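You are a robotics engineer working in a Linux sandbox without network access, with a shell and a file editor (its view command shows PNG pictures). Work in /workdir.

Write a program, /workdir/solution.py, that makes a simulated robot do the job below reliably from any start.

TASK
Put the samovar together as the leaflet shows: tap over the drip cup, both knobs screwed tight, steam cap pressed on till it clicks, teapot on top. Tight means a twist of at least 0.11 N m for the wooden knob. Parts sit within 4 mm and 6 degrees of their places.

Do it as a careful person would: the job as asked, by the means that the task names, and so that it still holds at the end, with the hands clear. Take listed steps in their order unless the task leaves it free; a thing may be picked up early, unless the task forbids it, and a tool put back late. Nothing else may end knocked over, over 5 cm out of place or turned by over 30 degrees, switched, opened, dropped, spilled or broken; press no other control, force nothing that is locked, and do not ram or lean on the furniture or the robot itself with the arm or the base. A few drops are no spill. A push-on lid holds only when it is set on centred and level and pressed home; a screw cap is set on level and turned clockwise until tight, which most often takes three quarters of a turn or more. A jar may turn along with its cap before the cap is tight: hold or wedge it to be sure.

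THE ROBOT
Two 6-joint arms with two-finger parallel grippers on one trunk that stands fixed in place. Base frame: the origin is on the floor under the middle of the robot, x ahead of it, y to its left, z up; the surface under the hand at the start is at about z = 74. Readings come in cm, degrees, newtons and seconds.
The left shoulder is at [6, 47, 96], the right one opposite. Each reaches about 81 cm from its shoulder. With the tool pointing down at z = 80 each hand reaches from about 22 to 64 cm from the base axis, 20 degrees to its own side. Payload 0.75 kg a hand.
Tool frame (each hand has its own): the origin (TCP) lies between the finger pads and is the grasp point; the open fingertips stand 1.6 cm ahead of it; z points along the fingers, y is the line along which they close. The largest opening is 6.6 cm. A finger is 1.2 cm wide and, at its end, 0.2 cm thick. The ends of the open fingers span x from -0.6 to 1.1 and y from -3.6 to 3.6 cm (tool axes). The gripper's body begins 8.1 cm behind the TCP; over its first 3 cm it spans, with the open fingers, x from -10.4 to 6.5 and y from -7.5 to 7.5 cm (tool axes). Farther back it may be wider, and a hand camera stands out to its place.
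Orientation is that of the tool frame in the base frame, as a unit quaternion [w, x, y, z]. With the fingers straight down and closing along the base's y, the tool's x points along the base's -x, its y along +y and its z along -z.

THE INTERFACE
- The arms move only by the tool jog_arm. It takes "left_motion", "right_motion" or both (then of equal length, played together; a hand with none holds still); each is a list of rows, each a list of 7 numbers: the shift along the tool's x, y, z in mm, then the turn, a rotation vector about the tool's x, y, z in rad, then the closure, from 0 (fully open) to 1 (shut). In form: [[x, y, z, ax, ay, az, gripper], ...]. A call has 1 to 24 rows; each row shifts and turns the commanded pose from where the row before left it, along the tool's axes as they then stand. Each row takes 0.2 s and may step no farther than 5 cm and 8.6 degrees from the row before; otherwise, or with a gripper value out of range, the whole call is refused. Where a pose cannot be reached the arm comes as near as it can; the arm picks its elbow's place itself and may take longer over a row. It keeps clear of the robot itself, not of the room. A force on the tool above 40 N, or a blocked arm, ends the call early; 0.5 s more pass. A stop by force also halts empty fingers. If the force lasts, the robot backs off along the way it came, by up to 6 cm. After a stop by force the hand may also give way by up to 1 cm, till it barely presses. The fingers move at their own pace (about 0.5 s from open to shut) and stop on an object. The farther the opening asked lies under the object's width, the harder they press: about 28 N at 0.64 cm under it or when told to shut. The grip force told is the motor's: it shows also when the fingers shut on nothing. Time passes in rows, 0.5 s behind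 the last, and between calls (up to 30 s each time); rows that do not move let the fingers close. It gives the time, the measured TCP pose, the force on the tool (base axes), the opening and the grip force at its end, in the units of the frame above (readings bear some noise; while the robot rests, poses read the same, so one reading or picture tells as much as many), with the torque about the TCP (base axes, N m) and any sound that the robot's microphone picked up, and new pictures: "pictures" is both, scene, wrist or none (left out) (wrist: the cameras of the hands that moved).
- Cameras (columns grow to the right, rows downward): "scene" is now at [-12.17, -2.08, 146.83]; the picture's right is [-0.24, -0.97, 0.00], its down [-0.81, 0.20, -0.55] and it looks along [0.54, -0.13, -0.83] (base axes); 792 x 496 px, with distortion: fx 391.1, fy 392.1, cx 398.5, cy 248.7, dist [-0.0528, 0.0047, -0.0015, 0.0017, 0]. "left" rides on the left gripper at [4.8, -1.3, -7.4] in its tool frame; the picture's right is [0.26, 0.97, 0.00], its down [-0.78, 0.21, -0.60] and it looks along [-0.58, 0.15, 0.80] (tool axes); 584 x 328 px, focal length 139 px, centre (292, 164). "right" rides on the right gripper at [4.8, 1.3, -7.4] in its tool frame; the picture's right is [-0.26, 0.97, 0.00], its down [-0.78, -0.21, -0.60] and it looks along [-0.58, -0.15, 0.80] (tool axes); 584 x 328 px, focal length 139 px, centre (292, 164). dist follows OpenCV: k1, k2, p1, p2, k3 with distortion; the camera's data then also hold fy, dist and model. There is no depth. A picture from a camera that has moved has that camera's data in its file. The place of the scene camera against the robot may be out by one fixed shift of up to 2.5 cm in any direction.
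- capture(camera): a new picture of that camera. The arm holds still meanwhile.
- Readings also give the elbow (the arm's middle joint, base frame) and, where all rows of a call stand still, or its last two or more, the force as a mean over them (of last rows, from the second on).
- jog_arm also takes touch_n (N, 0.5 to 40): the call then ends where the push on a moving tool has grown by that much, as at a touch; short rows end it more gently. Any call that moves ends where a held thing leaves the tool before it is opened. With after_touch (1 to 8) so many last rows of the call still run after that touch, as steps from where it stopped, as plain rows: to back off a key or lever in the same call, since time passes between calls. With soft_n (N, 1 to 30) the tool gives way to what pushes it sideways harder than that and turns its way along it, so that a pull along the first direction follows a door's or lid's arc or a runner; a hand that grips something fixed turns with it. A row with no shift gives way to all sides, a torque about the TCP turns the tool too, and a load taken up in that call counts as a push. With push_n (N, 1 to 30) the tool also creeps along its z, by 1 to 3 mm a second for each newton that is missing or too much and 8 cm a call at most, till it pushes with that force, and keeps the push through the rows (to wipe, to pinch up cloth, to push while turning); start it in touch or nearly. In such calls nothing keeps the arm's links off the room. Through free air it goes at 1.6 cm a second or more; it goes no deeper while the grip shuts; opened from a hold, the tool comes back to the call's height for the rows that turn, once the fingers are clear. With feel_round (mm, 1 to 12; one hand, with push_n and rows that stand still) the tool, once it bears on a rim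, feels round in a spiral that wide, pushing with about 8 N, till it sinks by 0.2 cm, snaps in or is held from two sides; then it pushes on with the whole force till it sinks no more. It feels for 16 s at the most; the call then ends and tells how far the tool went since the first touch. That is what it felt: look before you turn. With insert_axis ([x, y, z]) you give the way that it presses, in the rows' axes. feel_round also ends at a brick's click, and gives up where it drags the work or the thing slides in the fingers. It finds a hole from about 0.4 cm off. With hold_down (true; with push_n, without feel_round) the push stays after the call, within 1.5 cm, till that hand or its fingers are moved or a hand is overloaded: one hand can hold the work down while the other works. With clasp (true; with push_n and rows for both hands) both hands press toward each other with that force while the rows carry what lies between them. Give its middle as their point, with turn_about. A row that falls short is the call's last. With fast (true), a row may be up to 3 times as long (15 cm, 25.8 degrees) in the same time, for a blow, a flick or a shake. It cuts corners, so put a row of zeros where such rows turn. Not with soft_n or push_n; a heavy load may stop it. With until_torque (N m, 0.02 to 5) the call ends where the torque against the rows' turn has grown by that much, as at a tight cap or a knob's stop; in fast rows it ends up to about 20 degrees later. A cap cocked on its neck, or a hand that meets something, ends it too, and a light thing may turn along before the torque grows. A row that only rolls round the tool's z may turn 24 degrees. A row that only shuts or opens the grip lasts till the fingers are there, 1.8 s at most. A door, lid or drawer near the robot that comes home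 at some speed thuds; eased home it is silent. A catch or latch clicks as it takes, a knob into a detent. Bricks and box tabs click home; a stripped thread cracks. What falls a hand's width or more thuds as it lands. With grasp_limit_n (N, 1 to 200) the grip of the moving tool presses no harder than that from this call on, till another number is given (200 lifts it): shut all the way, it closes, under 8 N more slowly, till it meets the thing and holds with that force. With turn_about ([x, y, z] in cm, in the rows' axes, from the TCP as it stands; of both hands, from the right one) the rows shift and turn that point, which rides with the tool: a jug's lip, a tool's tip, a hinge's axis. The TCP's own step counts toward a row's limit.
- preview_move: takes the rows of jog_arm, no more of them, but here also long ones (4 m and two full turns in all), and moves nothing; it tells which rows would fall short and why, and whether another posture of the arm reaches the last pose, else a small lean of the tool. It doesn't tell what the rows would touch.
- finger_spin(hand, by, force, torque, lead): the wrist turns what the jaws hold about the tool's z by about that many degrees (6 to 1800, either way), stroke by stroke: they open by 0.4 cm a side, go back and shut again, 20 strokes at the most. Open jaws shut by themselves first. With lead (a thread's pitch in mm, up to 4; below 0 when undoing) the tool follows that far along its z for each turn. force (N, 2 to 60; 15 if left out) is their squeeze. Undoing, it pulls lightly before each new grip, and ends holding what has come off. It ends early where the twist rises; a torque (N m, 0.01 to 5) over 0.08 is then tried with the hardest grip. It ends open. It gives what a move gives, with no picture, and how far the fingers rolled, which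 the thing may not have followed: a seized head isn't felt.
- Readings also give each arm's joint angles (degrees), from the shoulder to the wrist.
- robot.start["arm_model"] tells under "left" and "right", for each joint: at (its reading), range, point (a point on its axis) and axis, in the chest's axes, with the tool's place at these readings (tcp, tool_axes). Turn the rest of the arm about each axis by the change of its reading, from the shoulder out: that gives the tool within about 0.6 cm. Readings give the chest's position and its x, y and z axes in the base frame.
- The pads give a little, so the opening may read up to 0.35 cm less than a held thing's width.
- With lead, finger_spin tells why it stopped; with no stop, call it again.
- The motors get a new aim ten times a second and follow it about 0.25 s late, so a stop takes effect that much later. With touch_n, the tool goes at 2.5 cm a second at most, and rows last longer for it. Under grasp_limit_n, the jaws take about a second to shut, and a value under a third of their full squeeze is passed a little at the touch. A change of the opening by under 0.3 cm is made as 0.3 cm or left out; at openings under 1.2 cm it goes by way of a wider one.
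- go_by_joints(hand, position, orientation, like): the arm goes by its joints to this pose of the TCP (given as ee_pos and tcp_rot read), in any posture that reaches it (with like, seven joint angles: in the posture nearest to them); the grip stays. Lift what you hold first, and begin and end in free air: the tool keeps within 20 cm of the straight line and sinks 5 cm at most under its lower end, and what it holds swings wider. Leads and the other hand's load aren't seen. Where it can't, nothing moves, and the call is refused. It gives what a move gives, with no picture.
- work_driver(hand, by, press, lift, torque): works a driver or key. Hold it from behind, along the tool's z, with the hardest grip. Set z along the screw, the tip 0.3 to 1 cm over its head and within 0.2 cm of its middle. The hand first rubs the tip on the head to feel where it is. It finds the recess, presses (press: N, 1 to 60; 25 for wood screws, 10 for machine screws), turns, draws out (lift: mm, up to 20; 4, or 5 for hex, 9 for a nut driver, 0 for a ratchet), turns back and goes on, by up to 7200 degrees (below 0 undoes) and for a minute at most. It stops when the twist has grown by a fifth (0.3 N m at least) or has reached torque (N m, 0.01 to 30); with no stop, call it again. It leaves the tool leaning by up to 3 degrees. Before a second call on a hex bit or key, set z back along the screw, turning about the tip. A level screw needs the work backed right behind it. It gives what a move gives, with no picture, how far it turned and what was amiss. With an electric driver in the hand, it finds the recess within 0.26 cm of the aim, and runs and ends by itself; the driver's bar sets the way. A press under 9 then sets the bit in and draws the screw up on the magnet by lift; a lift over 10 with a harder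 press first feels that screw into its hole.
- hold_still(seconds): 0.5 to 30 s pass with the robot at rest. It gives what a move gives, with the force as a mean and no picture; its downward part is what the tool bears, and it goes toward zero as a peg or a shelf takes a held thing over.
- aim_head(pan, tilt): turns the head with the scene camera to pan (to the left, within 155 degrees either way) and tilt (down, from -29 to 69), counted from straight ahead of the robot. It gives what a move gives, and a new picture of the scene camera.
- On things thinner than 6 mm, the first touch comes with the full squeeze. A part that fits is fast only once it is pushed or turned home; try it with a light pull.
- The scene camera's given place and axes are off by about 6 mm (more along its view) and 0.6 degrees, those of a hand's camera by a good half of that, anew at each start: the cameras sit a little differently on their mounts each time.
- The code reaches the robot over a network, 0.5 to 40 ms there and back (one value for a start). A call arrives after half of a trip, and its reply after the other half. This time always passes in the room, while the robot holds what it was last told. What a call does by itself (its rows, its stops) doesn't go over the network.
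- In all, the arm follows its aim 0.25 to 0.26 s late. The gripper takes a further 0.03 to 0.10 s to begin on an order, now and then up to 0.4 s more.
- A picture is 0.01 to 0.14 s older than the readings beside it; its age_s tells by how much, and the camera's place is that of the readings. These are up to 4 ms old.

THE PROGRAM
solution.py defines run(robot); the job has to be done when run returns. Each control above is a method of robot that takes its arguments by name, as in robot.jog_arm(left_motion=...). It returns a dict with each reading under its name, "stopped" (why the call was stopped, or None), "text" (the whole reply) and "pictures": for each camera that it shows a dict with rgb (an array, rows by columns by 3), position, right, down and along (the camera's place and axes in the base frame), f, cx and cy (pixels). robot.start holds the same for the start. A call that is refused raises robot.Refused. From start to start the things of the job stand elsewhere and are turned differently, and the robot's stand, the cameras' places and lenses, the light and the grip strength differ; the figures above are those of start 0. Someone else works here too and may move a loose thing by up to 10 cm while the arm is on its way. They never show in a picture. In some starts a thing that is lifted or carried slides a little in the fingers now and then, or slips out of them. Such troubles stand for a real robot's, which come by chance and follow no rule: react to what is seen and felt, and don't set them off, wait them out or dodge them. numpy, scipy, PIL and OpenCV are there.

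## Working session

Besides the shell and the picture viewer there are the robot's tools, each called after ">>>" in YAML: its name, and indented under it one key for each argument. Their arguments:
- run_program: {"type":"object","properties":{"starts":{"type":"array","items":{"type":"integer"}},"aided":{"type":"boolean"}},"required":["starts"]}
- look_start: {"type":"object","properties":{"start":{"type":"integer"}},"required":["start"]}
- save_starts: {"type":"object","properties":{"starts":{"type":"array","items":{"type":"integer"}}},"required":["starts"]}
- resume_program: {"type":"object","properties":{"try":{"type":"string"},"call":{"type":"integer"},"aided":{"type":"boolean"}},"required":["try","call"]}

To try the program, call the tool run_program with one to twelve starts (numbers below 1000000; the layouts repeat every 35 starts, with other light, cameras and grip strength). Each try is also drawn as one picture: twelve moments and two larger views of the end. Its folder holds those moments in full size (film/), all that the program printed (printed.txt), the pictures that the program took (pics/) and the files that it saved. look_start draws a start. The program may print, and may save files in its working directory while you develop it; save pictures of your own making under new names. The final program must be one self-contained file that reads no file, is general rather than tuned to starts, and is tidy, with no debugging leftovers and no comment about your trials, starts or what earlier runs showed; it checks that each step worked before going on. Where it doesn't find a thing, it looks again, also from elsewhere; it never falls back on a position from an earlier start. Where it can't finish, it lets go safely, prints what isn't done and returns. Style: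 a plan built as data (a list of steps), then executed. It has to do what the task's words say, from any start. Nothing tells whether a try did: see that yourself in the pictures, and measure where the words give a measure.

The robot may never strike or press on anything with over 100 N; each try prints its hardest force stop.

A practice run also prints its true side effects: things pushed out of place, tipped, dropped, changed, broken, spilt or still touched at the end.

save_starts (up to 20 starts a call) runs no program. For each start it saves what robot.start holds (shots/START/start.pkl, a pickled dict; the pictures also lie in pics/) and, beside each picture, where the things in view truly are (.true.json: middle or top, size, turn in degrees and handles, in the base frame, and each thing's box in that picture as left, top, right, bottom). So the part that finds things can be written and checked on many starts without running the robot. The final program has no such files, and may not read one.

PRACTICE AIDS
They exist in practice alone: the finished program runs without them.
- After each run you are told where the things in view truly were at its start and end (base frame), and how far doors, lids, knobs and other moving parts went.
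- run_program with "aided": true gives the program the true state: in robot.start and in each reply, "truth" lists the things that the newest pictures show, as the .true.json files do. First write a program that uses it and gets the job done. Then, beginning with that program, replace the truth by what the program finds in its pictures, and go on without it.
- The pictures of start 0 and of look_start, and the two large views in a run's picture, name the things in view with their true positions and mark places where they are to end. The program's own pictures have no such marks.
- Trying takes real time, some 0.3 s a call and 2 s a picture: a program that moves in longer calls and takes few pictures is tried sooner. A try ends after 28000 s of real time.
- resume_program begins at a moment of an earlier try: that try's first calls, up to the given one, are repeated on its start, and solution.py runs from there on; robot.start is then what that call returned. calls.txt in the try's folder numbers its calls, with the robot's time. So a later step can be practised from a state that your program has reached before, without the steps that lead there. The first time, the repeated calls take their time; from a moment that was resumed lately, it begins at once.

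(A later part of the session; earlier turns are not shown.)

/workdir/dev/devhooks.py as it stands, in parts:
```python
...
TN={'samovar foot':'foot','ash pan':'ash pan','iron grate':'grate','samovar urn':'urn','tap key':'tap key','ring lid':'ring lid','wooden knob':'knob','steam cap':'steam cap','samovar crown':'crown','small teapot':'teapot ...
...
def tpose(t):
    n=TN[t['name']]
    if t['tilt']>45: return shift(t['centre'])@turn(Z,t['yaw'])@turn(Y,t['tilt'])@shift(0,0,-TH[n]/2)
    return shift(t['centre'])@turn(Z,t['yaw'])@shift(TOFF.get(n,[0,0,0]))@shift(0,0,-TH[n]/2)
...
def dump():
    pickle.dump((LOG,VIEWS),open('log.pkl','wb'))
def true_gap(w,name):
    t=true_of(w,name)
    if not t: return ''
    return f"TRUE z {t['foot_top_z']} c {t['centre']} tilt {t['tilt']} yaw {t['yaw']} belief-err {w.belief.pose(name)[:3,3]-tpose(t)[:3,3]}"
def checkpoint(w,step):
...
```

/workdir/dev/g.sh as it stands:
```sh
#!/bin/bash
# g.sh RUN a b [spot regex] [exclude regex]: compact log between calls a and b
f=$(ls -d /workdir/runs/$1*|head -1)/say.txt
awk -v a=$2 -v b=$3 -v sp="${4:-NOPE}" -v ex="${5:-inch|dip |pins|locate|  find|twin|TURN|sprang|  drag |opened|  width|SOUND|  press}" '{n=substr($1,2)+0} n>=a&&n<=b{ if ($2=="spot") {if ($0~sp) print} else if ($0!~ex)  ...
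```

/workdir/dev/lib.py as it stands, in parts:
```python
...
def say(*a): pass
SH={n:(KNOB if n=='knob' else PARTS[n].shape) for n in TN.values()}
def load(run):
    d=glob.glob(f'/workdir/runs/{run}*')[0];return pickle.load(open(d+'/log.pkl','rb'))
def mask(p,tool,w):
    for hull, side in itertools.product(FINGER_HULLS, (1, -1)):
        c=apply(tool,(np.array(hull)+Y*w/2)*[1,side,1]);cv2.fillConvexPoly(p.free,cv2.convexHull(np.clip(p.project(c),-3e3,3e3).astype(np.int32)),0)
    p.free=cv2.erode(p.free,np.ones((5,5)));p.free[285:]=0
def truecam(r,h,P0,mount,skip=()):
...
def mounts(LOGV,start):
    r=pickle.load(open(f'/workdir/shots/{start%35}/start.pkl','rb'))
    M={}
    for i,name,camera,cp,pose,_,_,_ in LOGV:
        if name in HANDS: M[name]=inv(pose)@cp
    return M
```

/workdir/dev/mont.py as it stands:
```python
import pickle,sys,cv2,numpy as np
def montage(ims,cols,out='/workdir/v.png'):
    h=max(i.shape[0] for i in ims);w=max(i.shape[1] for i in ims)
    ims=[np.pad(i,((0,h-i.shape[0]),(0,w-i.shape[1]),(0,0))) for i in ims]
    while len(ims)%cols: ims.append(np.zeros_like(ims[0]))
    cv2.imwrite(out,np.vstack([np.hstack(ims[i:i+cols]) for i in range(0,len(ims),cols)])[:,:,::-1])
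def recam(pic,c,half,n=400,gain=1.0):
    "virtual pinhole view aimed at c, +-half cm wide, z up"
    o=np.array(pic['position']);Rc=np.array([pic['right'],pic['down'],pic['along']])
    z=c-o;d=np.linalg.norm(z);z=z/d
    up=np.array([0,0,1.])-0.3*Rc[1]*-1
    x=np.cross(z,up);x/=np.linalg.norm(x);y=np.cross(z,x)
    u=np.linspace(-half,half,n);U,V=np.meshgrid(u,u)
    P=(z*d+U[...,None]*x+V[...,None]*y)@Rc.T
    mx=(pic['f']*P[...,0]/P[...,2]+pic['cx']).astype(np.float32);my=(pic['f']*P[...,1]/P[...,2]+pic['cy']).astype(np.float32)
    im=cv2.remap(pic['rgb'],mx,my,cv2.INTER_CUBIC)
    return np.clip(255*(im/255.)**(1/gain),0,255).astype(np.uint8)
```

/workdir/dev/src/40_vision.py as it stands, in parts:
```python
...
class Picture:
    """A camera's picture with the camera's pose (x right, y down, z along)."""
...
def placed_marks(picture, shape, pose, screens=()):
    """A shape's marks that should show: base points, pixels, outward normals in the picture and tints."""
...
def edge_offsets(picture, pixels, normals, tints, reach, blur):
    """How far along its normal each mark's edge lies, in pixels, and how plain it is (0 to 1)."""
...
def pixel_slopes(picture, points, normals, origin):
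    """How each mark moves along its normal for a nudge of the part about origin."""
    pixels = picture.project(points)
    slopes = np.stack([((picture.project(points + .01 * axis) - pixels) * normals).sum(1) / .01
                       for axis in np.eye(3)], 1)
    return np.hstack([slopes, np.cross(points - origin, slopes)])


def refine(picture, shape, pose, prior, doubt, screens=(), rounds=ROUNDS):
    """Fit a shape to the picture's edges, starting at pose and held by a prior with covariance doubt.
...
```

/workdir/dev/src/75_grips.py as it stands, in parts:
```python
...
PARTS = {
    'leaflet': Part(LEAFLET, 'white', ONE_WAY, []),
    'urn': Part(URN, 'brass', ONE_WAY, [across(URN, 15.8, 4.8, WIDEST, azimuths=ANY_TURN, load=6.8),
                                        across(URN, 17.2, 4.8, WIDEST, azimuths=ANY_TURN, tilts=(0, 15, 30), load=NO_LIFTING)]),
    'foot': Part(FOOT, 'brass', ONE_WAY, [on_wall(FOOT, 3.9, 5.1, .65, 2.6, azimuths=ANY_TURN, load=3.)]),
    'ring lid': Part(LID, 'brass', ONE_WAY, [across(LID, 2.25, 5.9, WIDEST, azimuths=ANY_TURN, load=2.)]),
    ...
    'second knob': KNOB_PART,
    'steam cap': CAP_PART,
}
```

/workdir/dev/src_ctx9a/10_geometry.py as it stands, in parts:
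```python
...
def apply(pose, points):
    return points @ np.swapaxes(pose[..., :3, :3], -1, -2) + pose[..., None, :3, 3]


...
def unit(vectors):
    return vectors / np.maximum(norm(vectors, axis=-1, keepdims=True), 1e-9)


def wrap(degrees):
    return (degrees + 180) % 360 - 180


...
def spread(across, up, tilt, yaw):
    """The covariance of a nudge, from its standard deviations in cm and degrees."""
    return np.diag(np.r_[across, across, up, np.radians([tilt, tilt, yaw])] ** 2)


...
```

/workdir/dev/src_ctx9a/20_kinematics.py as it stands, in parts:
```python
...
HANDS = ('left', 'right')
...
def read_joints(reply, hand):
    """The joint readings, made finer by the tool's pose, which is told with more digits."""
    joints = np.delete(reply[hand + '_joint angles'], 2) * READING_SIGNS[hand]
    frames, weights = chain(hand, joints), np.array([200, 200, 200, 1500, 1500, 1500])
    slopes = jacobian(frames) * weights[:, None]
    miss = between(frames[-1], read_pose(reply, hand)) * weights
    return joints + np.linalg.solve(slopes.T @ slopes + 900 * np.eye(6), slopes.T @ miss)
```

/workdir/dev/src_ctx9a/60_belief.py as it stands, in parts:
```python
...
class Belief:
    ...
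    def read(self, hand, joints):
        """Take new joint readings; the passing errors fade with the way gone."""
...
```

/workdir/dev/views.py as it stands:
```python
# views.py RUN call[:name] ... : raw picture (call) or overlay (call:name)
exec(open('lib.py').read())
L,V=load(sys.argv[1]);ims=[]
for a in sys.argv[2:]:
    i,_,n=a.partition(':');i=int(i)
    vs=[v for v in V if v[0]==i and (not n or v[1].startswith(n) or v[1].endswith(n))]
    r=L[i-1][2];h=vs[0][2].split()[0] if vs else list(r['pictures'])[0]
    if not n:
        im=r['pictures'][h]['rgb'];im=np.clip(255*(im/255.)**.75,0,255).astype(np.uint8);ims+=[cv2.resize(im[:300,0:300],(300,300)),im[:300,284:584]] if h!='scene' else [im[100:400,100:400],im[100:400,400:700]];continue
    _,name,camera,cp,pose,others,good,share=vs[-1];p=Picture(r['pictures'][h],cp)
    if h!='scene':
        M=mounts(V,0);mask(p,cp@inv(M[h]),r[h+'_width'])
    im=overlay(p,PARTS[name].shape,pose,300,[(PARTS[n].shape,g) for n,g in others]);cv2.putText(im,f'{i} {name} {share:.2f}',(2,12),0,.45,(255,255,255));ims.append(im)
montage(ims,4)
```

```bash
cd /workdir/dev; ./g.sh 031_start151 880 890 "spot (teapot)" | head -14; echo; ./g.sh 031_start159 1 2000 NOPE "inch|dip |pins|locate|  find|twin|TURN|sprang|  drag |opened|SOUND|  press|hooked|in hand|pick|yaw doubt|settled|  down|  width" | head -50 | cut -c1-160
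```

```text
[882] poke [0. 0.] [0.17 0.18 0.22 0.34 -0.04 0.] T c [37.9, 1.1, 107.3] tilt 0 yaw 158.0 be [-0.09 -0.05 0.16]
[882] sunk 0.38
[882] down [0.17 0.18 0.22 0.34 -0.04 0.]
[886] spot teapot ok d24 sh0.81 n51/51 sur0.1 [0.03 -0.01 0.07] [0.1 0.1 0.] tf [0.08 0.26 -0.01] yaw -0 tilt 0
[886] spot teapot lid BAD d17 sh0.45 n24/25 sur1.6 [-0.26 -0.15 -0.03] [0. -0.1 0.] tf [0.35 0.32 -0.03] yaw -36 tilt 0
[886] spot teapot lid ok d15 sh0.73 n27/25 sur2.9 [0.63 0.04 1.69] [0.5 0.3 0.] tf [-0.54 0.11 -1.74] yaw -36 tilt 0
[886] placed teapot lid [0.68 0.11 1.62 0.53 0.07 0.] T c [37.8, 1.1, 107.2] tilt 0 yaw 158.0 be [0.55 -0.11 1.67]
[886] yaw doubt teapot lid 6.27908250959704
[886] misfit teapot lid [-0.11 0.69 1.62 -0.41 0.4 -74.61] T c [37.8, 1.1, 107.2] tilt 0 yaw 158.0 be [0.55 -0.11 1.67]
[886] LEG teapot lid left cost 1.4 True [38. 1. 107.] -> [38. 1. 106.] yaw -166 lean 0 tilt 30

[3] STEP foot t 4.6
[13] LEG ash pan left cost 6.0 False [36. 3. 74.] -> [42. 23. 74.] yaw 63 lean 0 tilt 0
[42] placed ash pan [0.18 -0.07 0. 0.01 -0.01 -0.01] T c [41.8, 23.1, 75.0] tilt 0 yaw -6.0 be [0.65 -0.32 0.]
[42] LEG first knob right cost 12.5 False [34. -16. 75.] -> [37. 7. 75.] yaw 77 lean 92 tilt 15
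[70] placed first knob [-0.21 0.3 -0.01 -0. -0.01 0.25] T c [34.2, 8.2, 75.2] tilt 92 yaw 106.0 be [1.65 1.2 -0.01]
[70] LEG first knob left cost 7.3 False [36. 8. 75.] -> [45. 54. 74.] yaw -121 lean 0 tilt 45
[102] placed first knob [0.06 0.23 -0.01 -0.01 0. -0.17] T c [43.7, 55.3, 75.8] tilt 0 yaw 85.0 be [1.16 -0.77 -0.01]
[102] LEG second knob left cost 14.7 False [39. 38. 75.] -> [31. 52. 75.] yaw -123 lean 92 tilt 15
[132] placed second knob [0.04 -0.17 -0.01 -0.01 0.01 0.04] T c [31.4, 54.0, 75.2] tilt 92 yaw -22.0 be [1.78 -2.72 -0.01]
[132] LEG second knob left cost 6.8 False [32. 52. 75.] -> [55. 54. 74.] yaw -75 lean 0 tilt 55
[158] placed second knob [0.11 -0.05 -0. 0. -0.01 -0.3] T c [53.6, 55.0, 75.8] tilt 0 yaw 122.0 be [1.33 -1.15 -0.]
[158] SLIDE foot left cost 0.4 True [59.28 11.56 74.03] yaw -87 -> [36. 6. 74.03] yaw -131 tilt 20
[179] dragged [-0.26 -0.26 -0.01 -0.03 -0.08 13.33] T c [30.4, 9.0, 77.1] tilt 0 yaw -117.0 be [0.08 -0.59 0.02]
[179] STEP ash pan t 327.4
[179] LEG ash pan left cost 1.3 True [42. 22. 74.] -> [36. 6. 76.] yaw -88 lean 0 tilt 0
[197] VANISHED foot
[206] poke [0. 0.] [-0.21 0.3 3.44 0.28 0.27 0.23] T c [35.4, 6.6, 80.7] tilt 1 yaw -154.0 be [0.13 -0.59 -0.04]
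[206] sunk 0.56
[216] placed ash pan [-0.03 0.24 -1.25 0.18 -23.04 0.21] T c [35.2, 6.6, 75.9] tilt 27 yaw -160.0 be [0.51 -0.65 0.07]
[216] misfit ash pan [-0.19 -0.14 -1.25 22.69 5.3 29.71] T c [35.2, 6.6, 75.9] tilt 27 yaw -160.0 be [0.51 -0.65 0.07]
[216] LEG ash pan left cost 0.3 True [36. 6. 75.] -> [36. 6. 76.] yaw 17 lean 0 tilt 10
[216] TROUBLE lost sight of foot
[216] STEP ash pan t 383.6
[219] misfit ash pan [-0.19 -0.14 -1.25 22.7 5.3 29.72] T c [35.2, 6.6, 75.9] tilt 27 yaw -160.0 be [9.72 3.21 0.04]
[219] TROUBLE no way leads the ash pan to its seat
[219] STEP ash pan t 391.4
[219] misfit ash pan [-0.19 -0.14 -1.25 22.7 5.3 29.72] T c [35.2, 6.6, 75.9] tilt 27 yaw -160.0 be [9.72 3.21 0.04]
[219] TROUBLE no way leads the ash pan to its seat
[219] STEP ash pan t 391.4
[219] misfit ash pan [-0.19 -0.14 -1.25 22.7 5.3 29.72] T c [35.2, 6.6, 75.9] tilt 27 yaw -160.0 be [9.72 3.21 0.04]
[219] TROUBLE no way leads the ash pan to its seat
[219] STEP ash pan t 391.4
[219] misfit ash pan [-0.19 -0.14 -1.25 22.7 5.3 29.72] T c [35.2, 6.6, 75.9] tilt 27 yaw -160.0 be [9.72 3.21 0.04]
[219] TROUBLE no way leads the ash pan to its seat
[219] STEP ash pan t 391.4
[219] misfit ash pan [-0.19 -0.14 -1.25 22.7 5.3 29.72] T c [35.2, 6.6, 75.9] tilt 27 yaw -160.0 be [9.72 3.21 0.04]
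[219] TROUBLE no way leads the ash pan to its seat
```

```bash
cd /workdir/dev; ./g.sh 031_start159 179 219 "spot (foot)" "inch|dip |pins|twin|TURN|sprang|  drag |opened|SOUND|  press|hooked|in hand|pick|yaw doubt|settled|  down|  width|TROUBLE no|misfit|STEP"| head -34 | cut -c1-160; cat src/77_finder.py | sed -n 95,154p
```

```text
[179] spot foot ok d18 sh0.68 n191/164 sur2.5 [0.16 0.06 -0.16] [-0.1 -0.4 13.8] tf [-0.1 0.58 0.12] yaw 1 tilt 0
[179] dragged [-0.26 -0.26 -0.01 -0.03 -0.08 13.33] T c [30.4, 9.0, 77.1] tilt 0 yaw -117.0 be [0.08 -0.59 0.02]
[179] LEG ash pan left cost 1.3 True [42. 22. 74.] -> [36. 6. 76.] yaw -88 lean 0 tilt 0
[183] spot foot BAD d27 sh0.02 n105/105 sur0.0 [-0.03 -0. 0.02] [-0.1 -0. -0.] tf [9.1 4.64 -0.04] yaw 10 tilt 0
[185] spot foot BAD d26 sh0.03 n80/80 sur0.2 [-0.01 0.03 -0.07] [-0. 0. -0.] tf [9.08 4.62 0.05] yaw 10 tilt 0
[193] spot foot BAD d26 sh0.04 n41/40 sur0.1 [-0.03 0.04 -0.06] [-0. 0. -0.] tf [9.09 4.62 0.05] yaw 10 tilt 0
[197] spot foot BAD d19 sh0.02 n214/215 sur1.6 [0.37 0.04 0.15] [-0.1 -0.2 0.1] tf [8.69 4.62 -0.17] yaw 10 tilt 0
[197] VANISHED foot
[197] find foot
[197] locate 0.65 0.10 [45.3 8.53 73.98]
[206] poke [0. 0.] [-0.21 0.3 3.44 0.28 0.27 0.23] T c [35.4, 6.6, 80.7] tilt 1 yaw -154.0 be [0.13 -0.59 -0.04]
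[206] sunk 0.56
[216] placed ash pan [-0.03 0.24 -1.25 0.18 -23.04 0.21] T c [35.2, 6.6, 75.9] tilt 27 yaw -160.0 be [0.51 -0.65 0.07]
[216] LEG ash pan left cost 0.3 True [36. 6. 75.] -> [36. 6. 76.] yaw 17 lean 0 tilt 10
[216] TROUBLE lost sight of foot
[219] find foot
[219] locate 0.82 0.75 [44.93 9.6 74.]
[219] spot foot ok d93 sh0.75 n280/280 sur0.8 [0. -0.01 0.02] [0.1 0.6 -0.1] tf [-0.13 0.78 -0.02] yaw 1 tilt 0


def swung(shape, pose, yaw):
    """A pose turned about the vertical through the middle of the shape's axis."""
    middle = pose[:3, 3] + pose[:3, 2] * shape.height / 2
    return shift(middle) @ turn(Z, yaw) @ shift(-middle) @ pose


def evidence(share, seen):
    """What a fit's marks say for it; those that are missing speak against it."""
    return seen * (share - .4)


def locate(picture, masks, part, rests, middle, span):
    """A part's pose on the table as fitted, and as it rests exactly; None where it doesn't show plainly."""
    def fit(start):
        pose, _, share, seen = refine(picture, part.shape, start, start, spread(1, .1, 1.5, 12))
        return likeness(picture, masks, part, pose), share, seen, pose

    found = []
    for rest in rests:
        fits = [fit(pose) for pose in candidates(picture, masks, part, rest, middle, span)[:8 if lean(rest) > 45 else 4]]
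        alike, share, _, pose = max(fits, key=lambda fit: fit[0] + fit[1], default=(-1, 0, 0, None))
        if alike + share > .5 and (part.turns != ANY_TURN or lean(pose) > 45):
            if part.shape is LID:
                fits = [fit(best_turn(picture, lid_pins(), pose, 180)[0])]
            else:
                fits += [fit(swung(part.shape, pose, yaw)) for yaw in np.arange(0, 360, 15 if part.shape.radius > 6 else 30)]
            most = max(fit[2] for fit in fits)
            alike, share, _, pose = max(fits, key=lambda fit: fit[0] + evidence(*fit[1:3]) / most)
        if alike + share > PLAIN:
            found.append((alike + share, pose, placed_at(np.array([[*pose[:2, 3], heading((pose @ inv(rest))[:3, 0])]]), rest)[0]))
        say('    locate', f'{alike:.2f} {share:.2f}', None if pose is None else pose[:3, 3])  #dev
    return max(found, key=lambda fit: fit[0])[1:] if found else None


def vanished(picture, masks, shape, pose):
    """Whether bare table shows where a thing should be."""
    inside = np.zeros_like(picture.free)
    for hull in hulls(picture, shape, pose, -.1):
        cv2.fillConvexPoly(inside, hull, 1)
    shown = inside & picture.free > 0
    return shown.sum() > .3 * inside.sum() + 10 and masks['table'][shown].mean() > .65


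def table_points(picture, masks):
    """Places near enough to the camera at which it shows the table."""
    rows, columns = np.nonzero(cv2.erode((masks['table'] & masks['stretch']).astype(np.uint8), np.ones((5, 5)))[::3, ::3])
    points = picture.on_level(np.c_[np.r_[columns, 0], np.r_[rows, 0]] * 3, TABLE)[:-1]
    return points[norm(points - picture.pose[:3, 3], axis=1) < 1.7 * (picture.pose[2, 3] - TABLE), :2]


def locate_leaflet(picture, masks):
    """The leaflet's pose, from the line on which its white face meets the table; None if there is none."""
    poses = placed_at(np.mgrid[55:95., -50:51:2, -135:-44:3].reshape(3, -1).T, shift(0, 0, TABLE))
    along = np.linspace(-20, 20, 14)
    face = apply(poses, np.array([(x, -9.65 + .45 * z, z) for x in along for z in (.5, 3)]))
    front = apply(poses, np.array([(x, -10.6, 0) for x in along] + [(x, -9, 0) for x in (-24, -22.5, 22.5, 24)]))
    merits = values_at(masks['white'], picture, face).mean(1) + values_at(masks['table'], picture, front).mean(1)
    return poses[merits.argmax()] if merits.max() > 1.3 else None
```

```bash
cd /workdir/dev; cat > mv.py <<'E'
exec(open('lib.py').read())
import re
for d in sorted(glob.glob('/workdir/runs/027*')+glob.glob('/workdir/runs/031*')):
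    try: L,V=pickle.load(open(d+'/log.pkl','rb'))
    except: continue
    legs=[(int(m[1]),m[2]) for m in re.finditer(r'\[(\d+)\] (?:LEG|SLIDE) (.*) (?:left|right) cost',open(d+'/say.txt').read())]
    last={};out=[]
    for i,l in enumerate(L,1):
        for t in l[2].get('truth',[]) if l[0] in('capture','aim_head') else []:
            n=TN.get(t['name'])
            if not n or n=='knob': continue
            p=tpose(t)[:3,3]
            if n in last:
                j,q,y=last[n]
                cur=[m for c,m in legs if c<=i][-1:]+[m for c,m in legs if j<=c<=i]+[m for c,m in legs if c<=j][-1:]
                if norm(p-q)>2 and n not in cur and q[2]<74.5: out.append(f"{n}@{j}-{i} {norm(p-q):.0f}cm {wrap(t['yaw']-y):.0f}deg t{t['tilt']} (leg {cur[0] if cur else None})")
            last[n]=i,p,t['yaw']
    print(d[-3:],'; '.join(out))
E
python3 mv.py
```

```text
101 
102 
104 
105 
108 urn@13-18 6cm 0deg t0 (leg tap key)
109 
110 foot@128-133 5cm -2deg t0 (leg teapot lid)
111 
113 
117 
142 
147 
149 
150 
151 
153 
154 
155 
156 
158 
159 foot@179-183 10cm 9deg t0 (leg ash pan)
173 
```

```bash
cd /workdir/dev; n=$(grep -m1 "TROUBLE the teapot lid" ../runs/031_start154/say.txt | sed 's/\[\([0-9]*\)\].*/\1/'); echo $n; ./g.sh 031_start154 $((n-8)) $((n+12)) "spot (teapot lid)" "inch|dip |pins|twin|TURN|sprang|  drag |opened|SOUND|  press|hooked|yaw doubt" | head -24; echo;  ./g.sh 031_start158 1 100 NOPE "inch|dip |pins|twin|TURN|sprang|  drag |opened|SOUND|  press|hooked|yaw doubt|locate|find" | head -30
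```

```text
136
[128] down [0.22 -0.21 0.08 -0.25 -0.29 -0.13]
[132] placed second knob [0.25 -0.21 -0. -0.01 -0.01 -0.11] T c [41.0, 34.8, 75.8] tilt 0 yaw -111.0 be [0.15 0.81 -0.]
[132] LEG teapot lid left cost 5.7 False [21. -4. 74.] -> [29. 32. 74.] yaw -64 lean 0 tilt 10
[136] spot teapot lid BAD d17 sh0.33 n49/47 sur1.9 [-0.36 0.07 0.12] [0. 0.1 -0.2] tf [-0.04 -0.38 -0.17] yaw 18 tilt 0
[136] spot teapot lid BAD d17 sh0.35 n49/47 sur0.1 [-0.26 0.17 0.04] [0. 0. -0.] tf [-0.14 -0.54 -0.09] yaw 18 tilt 0
[136] find teapot lid
[136] locate -1.00 0.00 None
[136] TROUBLE the teapot lid does not show where it was
[137] STEP foot t 256.1
[140] find teapot lid
[140] locate 0.23 0.17 [24.12 -3.26 74.]
[142] find teapot lid
[142] locate -1.00 0.00 None
[144] find teapot lid
[144] locate -1.00 0.00 None
[147] find teapot lid
[147] locate 0.47 0.13 [22.73 -2.7 74.]

[3] STEP foot t 4.5
[13] LEG first knob right cost 11.5 False [28. -16. 75.] -> [45. -53. 75.] yaw 122 lean 92 tilt 2
[19] pick first knob right miss [-0.02 -0.09 -0.11 -0. 0. 0.] [58.03 30.61 108.56 -2.17 42.66 -35.48] T c [27.3, -14.7, 75.2] tilt 92 yaw 94.0 be [-0.08 0.66 -0.01]
[21] width 2.34
[24] in hand [-0.04 -0.06 0.3 0.15 0.51 -1.36] T c [27.1, -15.0, 78.1] tilt 93 yaw 93.0 be [-0.11 0.73 -0.19]
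[31] settled [0.27 -0.06 0.47 0.34 -0.64 -0.19] T c [46.0, -54.9, 75.9] tilt 92 yaw -57.0 be [0.02 0.5 -0.23]
[35] down [0.02 0. -0.16 0.56 0.13 -0.08]
[39] placed first knob [0.24 0.11 -0.01 0.01 0.01 -0.34] T c [46.0, -54.7, 75.2] tilt 92 yaw 21.0 be [0.7 2.62 -0.02]
[39] LEG first knob right cost 6.6 False [45. -53. 75.] -> [46. -54. 74.] yaw 89 lean 0 tilt 55
[47] pick first knob right miss [0.08 0.03 -0.1 -0. -0. 0.] [-21.99 50.65 78.24 20.81 82.82 26.39] T c [46.0, -54.7, 75.2] tilt 92 yaw 21.0 be [0.62 2.72 -0.03]
[49] width 2.34
[52] in hand [-0.13 -0.01 0.12 0.02 -0.14 -0.09] T c [46.0, -54.9, 78.2] tilt 92 yaw 23.0 be [0.55 2.9 -0.13]
[59] settled [0.34 -0.17 0.52 -0.47 -0.64 -0.02] T c [46.4, -55.5, 76.1] tilt 0 yaw -108.0 be [-0.08 1. 0.22]
[62] down [0.2 -0.06 0.17 -0.07 -0.27 0.04]
[66] placed first knob [0.21 -0.01 0. 0. -0.01 0.05] T c [46.3, -55.4, 75.8] tilt 0 yaw -108.0 be [-0.12 1.05 0.]
[66] LEG second knob left cost 7.0 False [38. 32. 75.] -> [45. 38. 74.] yaw -119 lean 0 tilt 55
[78] STOPPED jog_arm stopped in row 2 (left hand): the force on the tool passed its limit at 44 N (the readings are from after the stop); the commanded pose is now the measure
[78] TROUBLE the left arm was stopped: stopped in row 2 (left hand): the force on the tool passed its limit at 44 N (the readings are from after the stop); the commanded pose 
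[79] STEP foot t 153.6
[79] LEG second knob left cost 7.0 False [39. 32. 75.] -> [45. 38. 74.] yaw -119 lean 0 tilt 55
[89] STOPPED jog_arm stopped in row 2 (left hand): the force on the tool passed its limit at 47 N (the readings are from after the stop); the commanded pose is now the measure
[89] TROUBLE the left arm was stopped: stopped in row 2 (left hand): the force on the tool passed its limit at 47 N (the readings are from after the stop); the commanded pose 
[90] STEP foot t 173.9
[90] LEG second knob left cost 7.0 False [39. 32. 75.] -> [45. 38. 74.] yaw -119 lean 0 tilt 55
[100] STOPPED jog_arm stopped in row 2 (left hand): the force on the tool passed its limit at 44 N (the readings are from after the stop); the commanded pose is now the measur
[100] TROUBLE the left arm was stopped: stopped in row 2 (left hand): the force on the tool passed its limit at 44 N (the readings are from after the stop); the commanded pose
```

```bash
cd /workdir/dev; ./g.sh 031_start158 67 79 "spot (second)" "pins|twin" | head -24; python3 - <<'E'
exec(open('lib.py').read())
L,V=load('031_start158')
for i in range(70,79):
    r=L[i-1][2];print(i,L[i-1][0],r['left_ee_pos'],r['left_contact_force'],r['left_width'],read_joints(r,'left'))
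print([ (t['name'],t['centre'],t['yaw']) for t in L[72][2]['truth'] if norm(np.array(t['centre'][:2])-[38,32])<28])
E
python3 views.py 031_start158 71 73; cp ../v.png /tmp/a.png; python3 views.py 031_start154 136 136:teapot\ lid; python3 -c "
import cv2,numpy as np
a,b=cv2.imread('/tmp/a.png'),cv2.imread('/workdir/v.png');w=max(a.shape[1],b.shape[1]);cv2.imwrite('/workdir/v.png',np.vstack([np.pad(x,((0,0),(0,w-x.shape[1]),(0,0))) for x in (a,b)]))"
```

```text
[72] spot second knob ok d16 sh0.68 n74/75 sur6.0 [-0.35 -0.43 -0.56] [-0.4 0.4 -0.1] tf [0.5 0.26 0.57] yaw -168 tilt 92
[74] spot second knob ok d13 sh0.77 n73/74 sur2.1 [-0.03 -0.08 -0.29] [-0.1 0.3 0.3] tf [0.32 -0.03 0.29] yaw -172 tilt 92
[76] inch [-0.07 -0.02 -0.46 0.33 0.18 0.13] want [-0.25 0.64 0. -0.47 -0.59 0.33] got [0.04 0.03 0.02 -0.09 0.03 0.2]
[77] inch [-0.07 -0.03 -0.45 0.37 0.24 0.18] want [-0.27 0.61 0. -0.46 -0.61 0.23] got [0.1 0.05 0.07 -0.38 0.09 0.34]
[78] STOPPED jog_arm stopped in row 2 (left hand): the force on the tool passed its limit at 44 N (the readings are from after the stop); the commanded pose is now the measure
[78] TROUBLE the left arm was stopped: stopped in row 2 (left hand): the force on the tool passed its limit at 44 N (the readings are from after the stop); the commanded pose 
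[79] STEP foot t 153.6
[79] LEG second knob left cost 7.0 False [39. 32. 75.] -> [45. 38. 74.] yaw -119 lean 0 tilt 55
70 jog_arm [35.15, 37.42, 96.06] [0.2, 0.4, 1.0] 4.4 [  1.02  -5.76 121.82 -32.5   70.21 -24.39]
71 jog_arm [38.98, 35.97, 81.22] [0.7, 1.5, 1.4] 4.4 [  1.84  17.6  132.15 -65.48  41.69 -48.5 ]
72 capture [38.98, 35.97, 81.22] [0.7, 1.5, 1.4] 4.4 [  1.84  17.6  132.15 -65.48  41.69 -48.5 ]
73 jog_arm [39.37, 34.7, 78.39] [-1.7, 1.2, 1.5] 4.4 [  0.61  24.68 130.12 -71.63  41.89 -41.21]
74 capture [39.37, 34.7, 78.39] [-1.7, 1.2, 1.5] 4.4 [  0.61  24.68 130.12 -71.63  41.89 -41.21]
75 jog_arm [39.57, 34.73, 75.9] [-9.6, 6.4, 19.3] 4.5 [  0.74  29.72 129.38 -77.02  40.76 -34.62]
76 jog_arm [39.57, 34.74, 75.89] [-9.7, 6.3, 24.2] 4.5 [  0.78  29.75 129.4  -77.11  40.79 -34.42]
77 jog_arm [39.59, 34.76, 75.89] [-12.3, 11.3, 33.8] 4.51 [  0.89  29.8  129.46 -77.48  40.88 -34.08]
78 jog_arm [39.62, 34.81, 75.93] [2.4, -0.6, 2.3] 4.43 [  1.04  29.77 129.61 -78.    40.94 -33.91]
[('samovar urn', [58.6, 23.1, 82.9], -76.0), ('tap key', [21.6, 12.3, 77.1], -61.0), ('wooden knob', [38.7, 33.4, 75.2], 100.0), ('key block', [30.0, 31.0, 75.1], -90.0)]Traceback (most recent call last):
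  File "/workdir/dev/views.py", line 7, in <module>
    r=L[i-1][2];h=vs[0][2].split()[0] if vs else list(r['pictures'])[0]
                                                 ~~~~~~~~~~~~~~~~~~~^^^
IndexError: list index out of range
```

View /workdir/v.png

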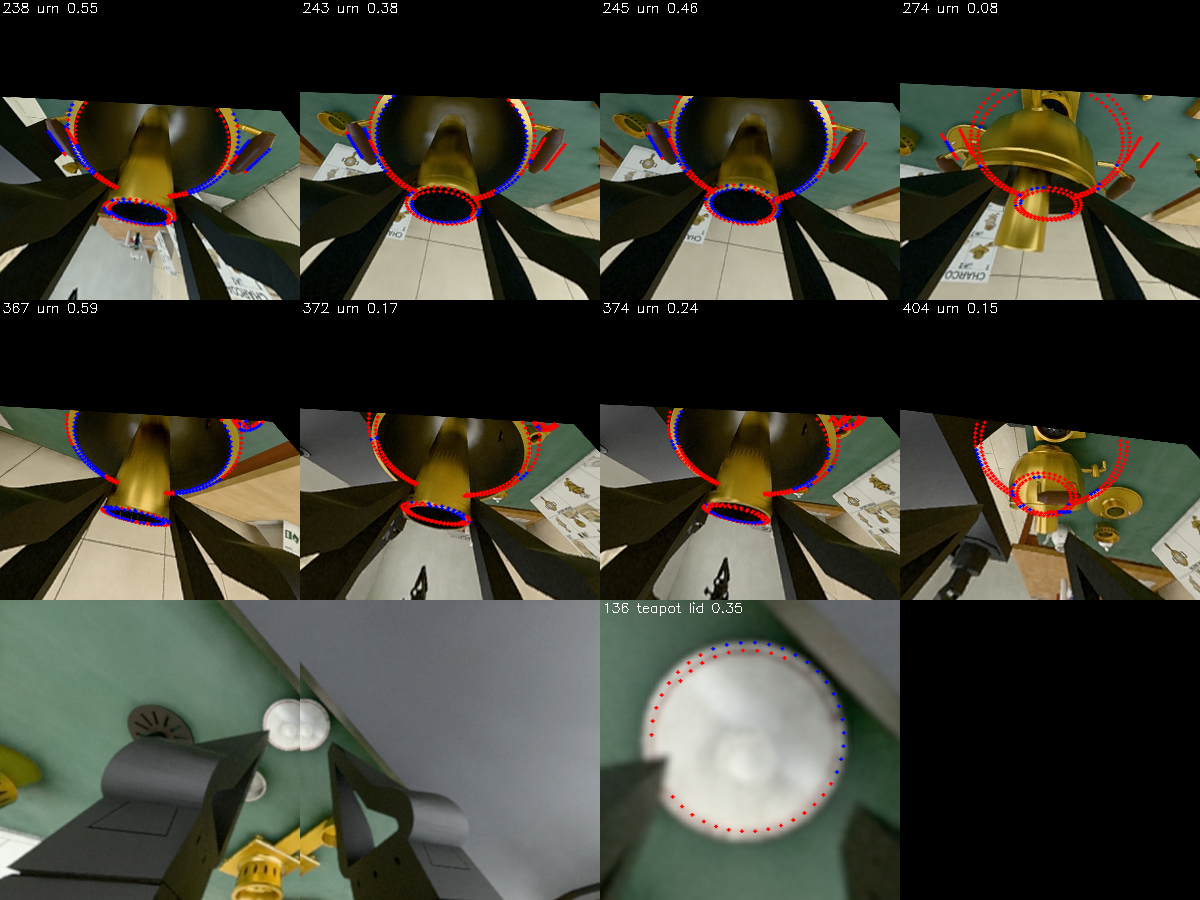

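```bash
cd /workdir/dev; cat > eb.py <<'E'
# edge bias (px, outward) of small parts at their true poses, camera fitted on big things
exec(open('lib.py').read())
small=['knob','tap key','steam cap','teapot lid','ash pan','grate','crown','teapot']
for run in sys.argv[1:]:
    L,V=load(run);M=mounts(V,0);seen=set();B={}
    for i,name,camera,cp,pose,others,good,share in V:
        h=camera.split()[0]
        if i in seen or h=='scene' or name in HANDS or i>420: continue
        seen.add(i);r=L[i-1][2]
        if 'truth' not in r or r[h+'_width']<2.3: continue
        tc=truecam(r,h,cp,M[h],skip=small)
        if not tc or tc[1]<.55 or tc[2]<200: continue
        p=Picture(r['pictures'][h],tc[0]);mask(p,cp@inv(M[h]),r[h+'_width'])
        A=[(SH[TN[t['name']]],tpose(t),t) for t in r['truth'] if t['name'] in TN]
        for s,g,t in A:
            n=TN[t['name']];d=norm(g[:3,3]-tc[0][:3,3])
            if n not in small or d>26 or t['foot_top_z'][0]>74.1: continue
            g=refine(p,s,g,g,spread(.3,.01,.1,3),[(a,b) for a,b,_ in A if b is not g and a is not s])[0]
            P,px,nr,ti=placed_marks(p,s,g,[(a,b) for a,b,_ in A if a is not s])
            if len(P)<35: continue
            off,pl=edge_offsets(p,px,nr,ti,2,.7);J=pixel_slopes(p,P,nr,g[:3,3])[:,:2]
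            sight=unit(g[:3,3]-tc[0][:3,3]);D=pixel_slopes(p,P,nr,g[:3,3])[:,:3]
            w=pl**2;x=np.linalg.lstsq(D*w[:,None],off*w,rcond=None)[0]
            B.setdefault(n+('L' if t['tilt']>45 else ''),[]).append(100*(x@sight)/d)
    print(run[-3:],' | '.join(f'{n} {np.median(b):.1f}±{np.std(b):.1f}({len(b)})' for n,b in sorted(B.items())))
E
python3 eb.py 031_start154 031_start158 031_start151 031_start149 031_start142 031_start150 027_start101 027_start110
```

```text
154 knobL 4.0±0.0(1)
158 
151 grate -1.2±0.3(3) | knobL 4.4±0.4(2) | steam cap 3.6±1.2(2) | teapot lid -0.4±0.8(2)
149 grate -1.4±0.1(2)
142 ash pan -0.3±0.0(2) | grate -1.2±0.5(3)
150 ash pan -0.3±0.2(2) | grate -1.5±0.0(1) | steam cap 2.7±0.4(3) | teapot lid -0.1±0.5(2)
101 ash pan -0.1±0.1(2) | crown 1.3±0.4(2) | knobL 4.9±0.1(2)
110 
```

```bash
cd /workdir/dev; cat > eb.py <<'E'
# collect (picture, true camera, true pose) samples of small parts -> /tmp/eb.pkl
exec(open('lib.py').read())
small=['knob','tap key','steam cap','teapot lid','ash pan','grate','crown','teapot'];S=[]
for d in sorted(glob.glob('/workdir/runs/027*')+glob.glob('/workdir/runs/031*')):
    try: L,V=pickle.load(open(d+'/log.pkl','rb'))
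    except: continue
    M=mounts(V,0);seen=set()
    for i,name,camera,cp,pose,others,good,share in V:
        h=camera.split()[0]
        if i in seen or h=='scene' or name in HANDS or h not in M: continue
        r=L[i-1][2]
        if PARTS[name].shape.radius>3 or norm(pose[:3,3]-cp[:3,3])>24 or 'truth' not in r: continue
        seen.add(i)
        tc=truecam(r,h,cp,M[h],skip=small)
        if not tc or tc[1]<.5 or tc[2]<130: continue
        C=inv(tc[3])[:3,:3]
        if np.sqrt(np.linalg.eigvalsh(C)[-1])>.3: continue
        p=Picture(r['pictures'][h],tc[0]);mask(p,cp@inv(M[h]),r[h+'_width'])
        A=[(TN[t['name']],tpose(t),t) for t in r['truth'] if t['name'] in TN]
        for n,g,t in A:
            if n in ('knob','tap key','steam cap','teapot lid') and norm(g[:3,3]-tc[0][:3,3])<24 and t['tilt'] in (0,1,92):
                S.append((d[-3:],i,n,t,g,{k:v for k,v in r['pictures'][h].items()},tc[0],np.packbits(p.free),[(a,b) for a,b,u in A if u is not t],r[h+'_width']))
pickle.dump(S,open('/tmp/eb.pkl','wb'));print(len(S))
E
cat > eb2.py <<'E'
exec(open('lib.py').read())
S=pickle.load(open('/tmp/eb.pkl','rb'));B={}
for run,i,n,t,g,data,cam,free,oth,w in S:
    p=Picture(data,cam);p.free=np.unpackbits(free)[:p.free.size].reshape(p.free.shape);s=SH[n];scr=[(SH[a],b) for a,b in oth]
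    sight=unit(g[:3,3]+g[:3,2]*s.height/2-cam[:3,3]);d=norm(g[:3,3]-cam[:3,3])
    f,_,sh,cnt=refine(p,s,g,g,spread(1,1,.3,.3),scr)
    if cnt<25 or sh<.4: continue
    z=t['foot_top_z'][0]
    B.setdefault((n,'L' if t['tilt']>45 else 'table' if z<74.1 else 'up'),[]).append((100*((f-g)[:3,3]@sight)/d,sh,d))
for k,b in sorted(B.items()):
    b=np.array(b);print(k,len(b),'bias%% %.1f +- %.1f'%(np.median(b[:,0]),b[:,0].std()),'share %.2f d %.0f'%(b[:,1].mean(),b[:,2].mean()))
E
time python3 eb.py; python3 eb2.py
```

```text
790
('knob', 'L') 23 bias% 4.3 +- 1.5 share 0.74 d 16
('knob', 'table') 15 bias% 2.0 +- 1.1 share 0.70 d 18
('knob', 'up') 253 bias% 3.0 +- 1.6 share 0.68 d 16
('steam cap', 'table') 29 bias% 1.2 +- 1.6 share 0.85 d 18
('steam cap', 'up') 19 bias% 1.9 +- 3.5 share 0.51 d 14
('tap key', 'table') 17 bias% -0.9 +- 2.7 share 0.59 d 18
('tap key', 'up') 26 bias% -0.8 +- 1.9 share 0.49 d 20
('teapot lid', 'table') 8 bias% -1.5 +- 1.0 share 0.75 d 20
real	1m20.818s
user	1m19.337s
sys	0m1.442s
```

```bash
cd /workdir/dev; cat src/30_marks.py | sed -n 1,60p; cat > eb3.py <<'E'
exec(open('lib.py').read())
S=pickle.load(open('/tmp/eb.pkl','rb'));B={}
for run,i,n,t,g,data,cam,free,oth,w in S:
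    if n not in sys.argv[1:]: continue
    p=Picture(data,cam);p.free=np.unpackbits(free)[:p.free.size].reshape(p.free.shape);s=SH[n];scr=[(SH[a],b) for a,b in oth]
    sight=unit(g[:3,3]+g[:3,2]*s.height/2-cam[:3,3]);d=norm(g[:3,3]-cam[:3,3])
    D=spread(.3,.3,.3,.3);D[:3,:3]-=np.outer(sight,sight)*.0899
    f,_,sh,cnt=refine(p,s,g,g,D,scr)
    if cnt<25 or sh<.4: continue
    P,px,nr,ti=placed_marks(p,s,f,scr);off,pl=edge_offsets(p,px,nr,ti,1.5,.7);Q=apply(inv(f),P);dd=norm(P-cam[:3,3],axis=1)
    for q,o,l,tt,e in zip(Q,off,pl,ti,dd):
        if l>.5: B.setdefault((n,'L' if t['tilt']>45 else 'U',tt,round(q[2]*2)/2),[]).append(o*e/139)
for k,b in sorted(B.items()):
    if len(b)>25: print(k,len(b),'%.3f'%np.median(b),end=' | ')
E
python3 eb3.py knob "steam cap" "teapot lid" | sed "s/np.int64//g; s/np.float64//g; s/[()']//g"
```

```text
# ---------------------------------------------------------------- marks
# A mark is a run of points on a part's edge. Each row holds a point, the edge's direction, the way
# outward across it, the side from which it shows, and the tint in which the inside exceeds the outside.

BRIGHT, DARK, WARM, COOL, BROWN, EITHER, LINE, GLINT = range(8)
TINTS = np.array([[.4, .4, .2], [-.2, -.6, -.2], [.9, -.4, -.5], [-.9, .4, .5], [.5, -1, 0],
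                  [.4, .4, .2], [.4, .4, .2], [-.3, -.3, -.4]])


def mark(points, along, outward, facing, tint):
    columns = [np.broadcast_to(column, points.shape) for column in (points, along, outward, facing)]
    return np.hstack(columns + [np.full((len(points), 1), tint)])


def ring(radius, z, tint, side=0, at=(0, 0)):
    """A level circle, seen all round (side 0) or only on its near (1) or far (-1) side."""
    angles = np.linspace(0, 2 * np.pi, int(16 + 10 * radius), endpoint=False)
    out = np.c_[np.cos(angles), np.sin(angles), 0 * angles]
    return mark(out * radius + [*at, z], np.cross(Z, out), out, side * out if side else Z, tint)


def line(start, end, outward, tint, facing=(0, 0, 0), pitch=.4):
    start, end = np.array(start, float), np.array(end, float)
    count = int(np.ceil(norm(end - start) / pitch)) + 1
    points = np.linspace(start, end, count + 2)[1:-1]
    return mark(points, unit(end - start), np.array(outward, float), np.array(facing, float), tint)


def outline(profile, tint, eye, frame=np.eye(4), ends=True):
    """The outline of a body turned from (radius, z) points, rising, about the z of frame."""
    eye = apply(inv(frame), eye[None])[0]
    rows, faces = [np.zeros((0, 13))], [(0, -1)]
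    for (r0, z0), (r1, z1) in zip(profile, profile[1:]):
        flare = (r1 - r0) / (z1 - z0)
        faces.append((1, -flare))
        cosine = (r0 + flare * (eye[2] - z0)) / max(np.hypot(*eye[:2]), 1e-6)
        if abs(cosine) < .97:
            for angle in np.arctan2(eye[1], eye[0]) + np.array([1, -1]) * np.arccos(cosine):
                out = np.array([np.cos(angle), np.sin(angle), 0])
                rows.append(line(out * r0 + Z * z0, out * r1 + Z * z1, out - flare * Z, tint, pitch=.2 + r0 / 12))
    faces.append((0, 1))
    for (radius, z), below, above in list(zip(profile, faces, faces[1:]))[slice(None) if ends else slice(1, -1)]:
        if below[0] * above[1] > below[1] * above[0]:
            edge = ring(radius, z, tint)
            normals = [unit(edge[:, 6:9] * out + Z * up) for out, up in (below, above)]
            shown = [((eye - edge[:, :3]) * normal).sum(1) > 0 for normal in normals]
            edge[:, 6:9], edge[:, 9:12] = normals[0] + normals[1], 0
            rows.append(edge[shown[0] != shown[1]])
    rows = np.vstack(rows)
    rows[:, :12] = (rows[:, :12].reshape(-1, 3) @ frame[:3, :3].T).reshape(-1, 12)
    rows[:, :3] += frame[:3, 3]
    return rows


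def rod(start, end, radius, tint, eye):
    """The two flanks of a round rod."""
    start, end = np.array(start, float), np.array(end, float)
    side = unit(np.cross(end - start, eye - start))
    return np.vstack([line(start + radius * out, end + radius * out, out, tint) for out in (side, -side)])

knob, L, 2, 0.0 230 -0.013 | knob, L, 4, 0.0 35 -0.050 | knob, L, 4, 0.5 107 -0.043 | knob, L, 4, 1.0 63 -0.035 | knob, L, 4, 1.5 143 -0.019 | knob, L, 4, 2.0 112 -0.044 | knob, L, 4, 2.5 70 -0.042 | knob, L, 4, 3.0 153 -0.069 | knob, L, 4, 3.5 115 -0.118 | knob, L, 7, 0.0 180 -0.008 | knob, U, 2, 0.0 179 -0.003 | knob, U, 4, 0.0 157 -0.043 | knob, U, 4, 0.5 440 -0.034 | knob, U, 4, 1.0 194 -0.011 | knob, U, 4, 1.5 1085 -0.027 | knob, U, 4, 2.0 690 -0.040 | knob, U, 4, 2.5 477 -0.023 | knob, U, 4, 3.0 1991 -0.016 | knob, U, 4, 3.5 696 -0.001 | knob, U, 7, 0.0 734 -0.069 | steam cap, U, 0, 1.5 417 0.001 | steam cap, U, 2, 0.0 435 -0.028 | steam cap, U, 2, 0.5 131 -0.037 | steam cap, U, 2, 1.0 179 -0.043 | steam cap, U, 2, 1.5 434 -0.021 | steam cap, U, 2, 2.0 145 -0.003 | teapot lid, U, 0, 0.5 262 0.013 | teapot lid, U, 6, 1.0 129 0.006 | 
```

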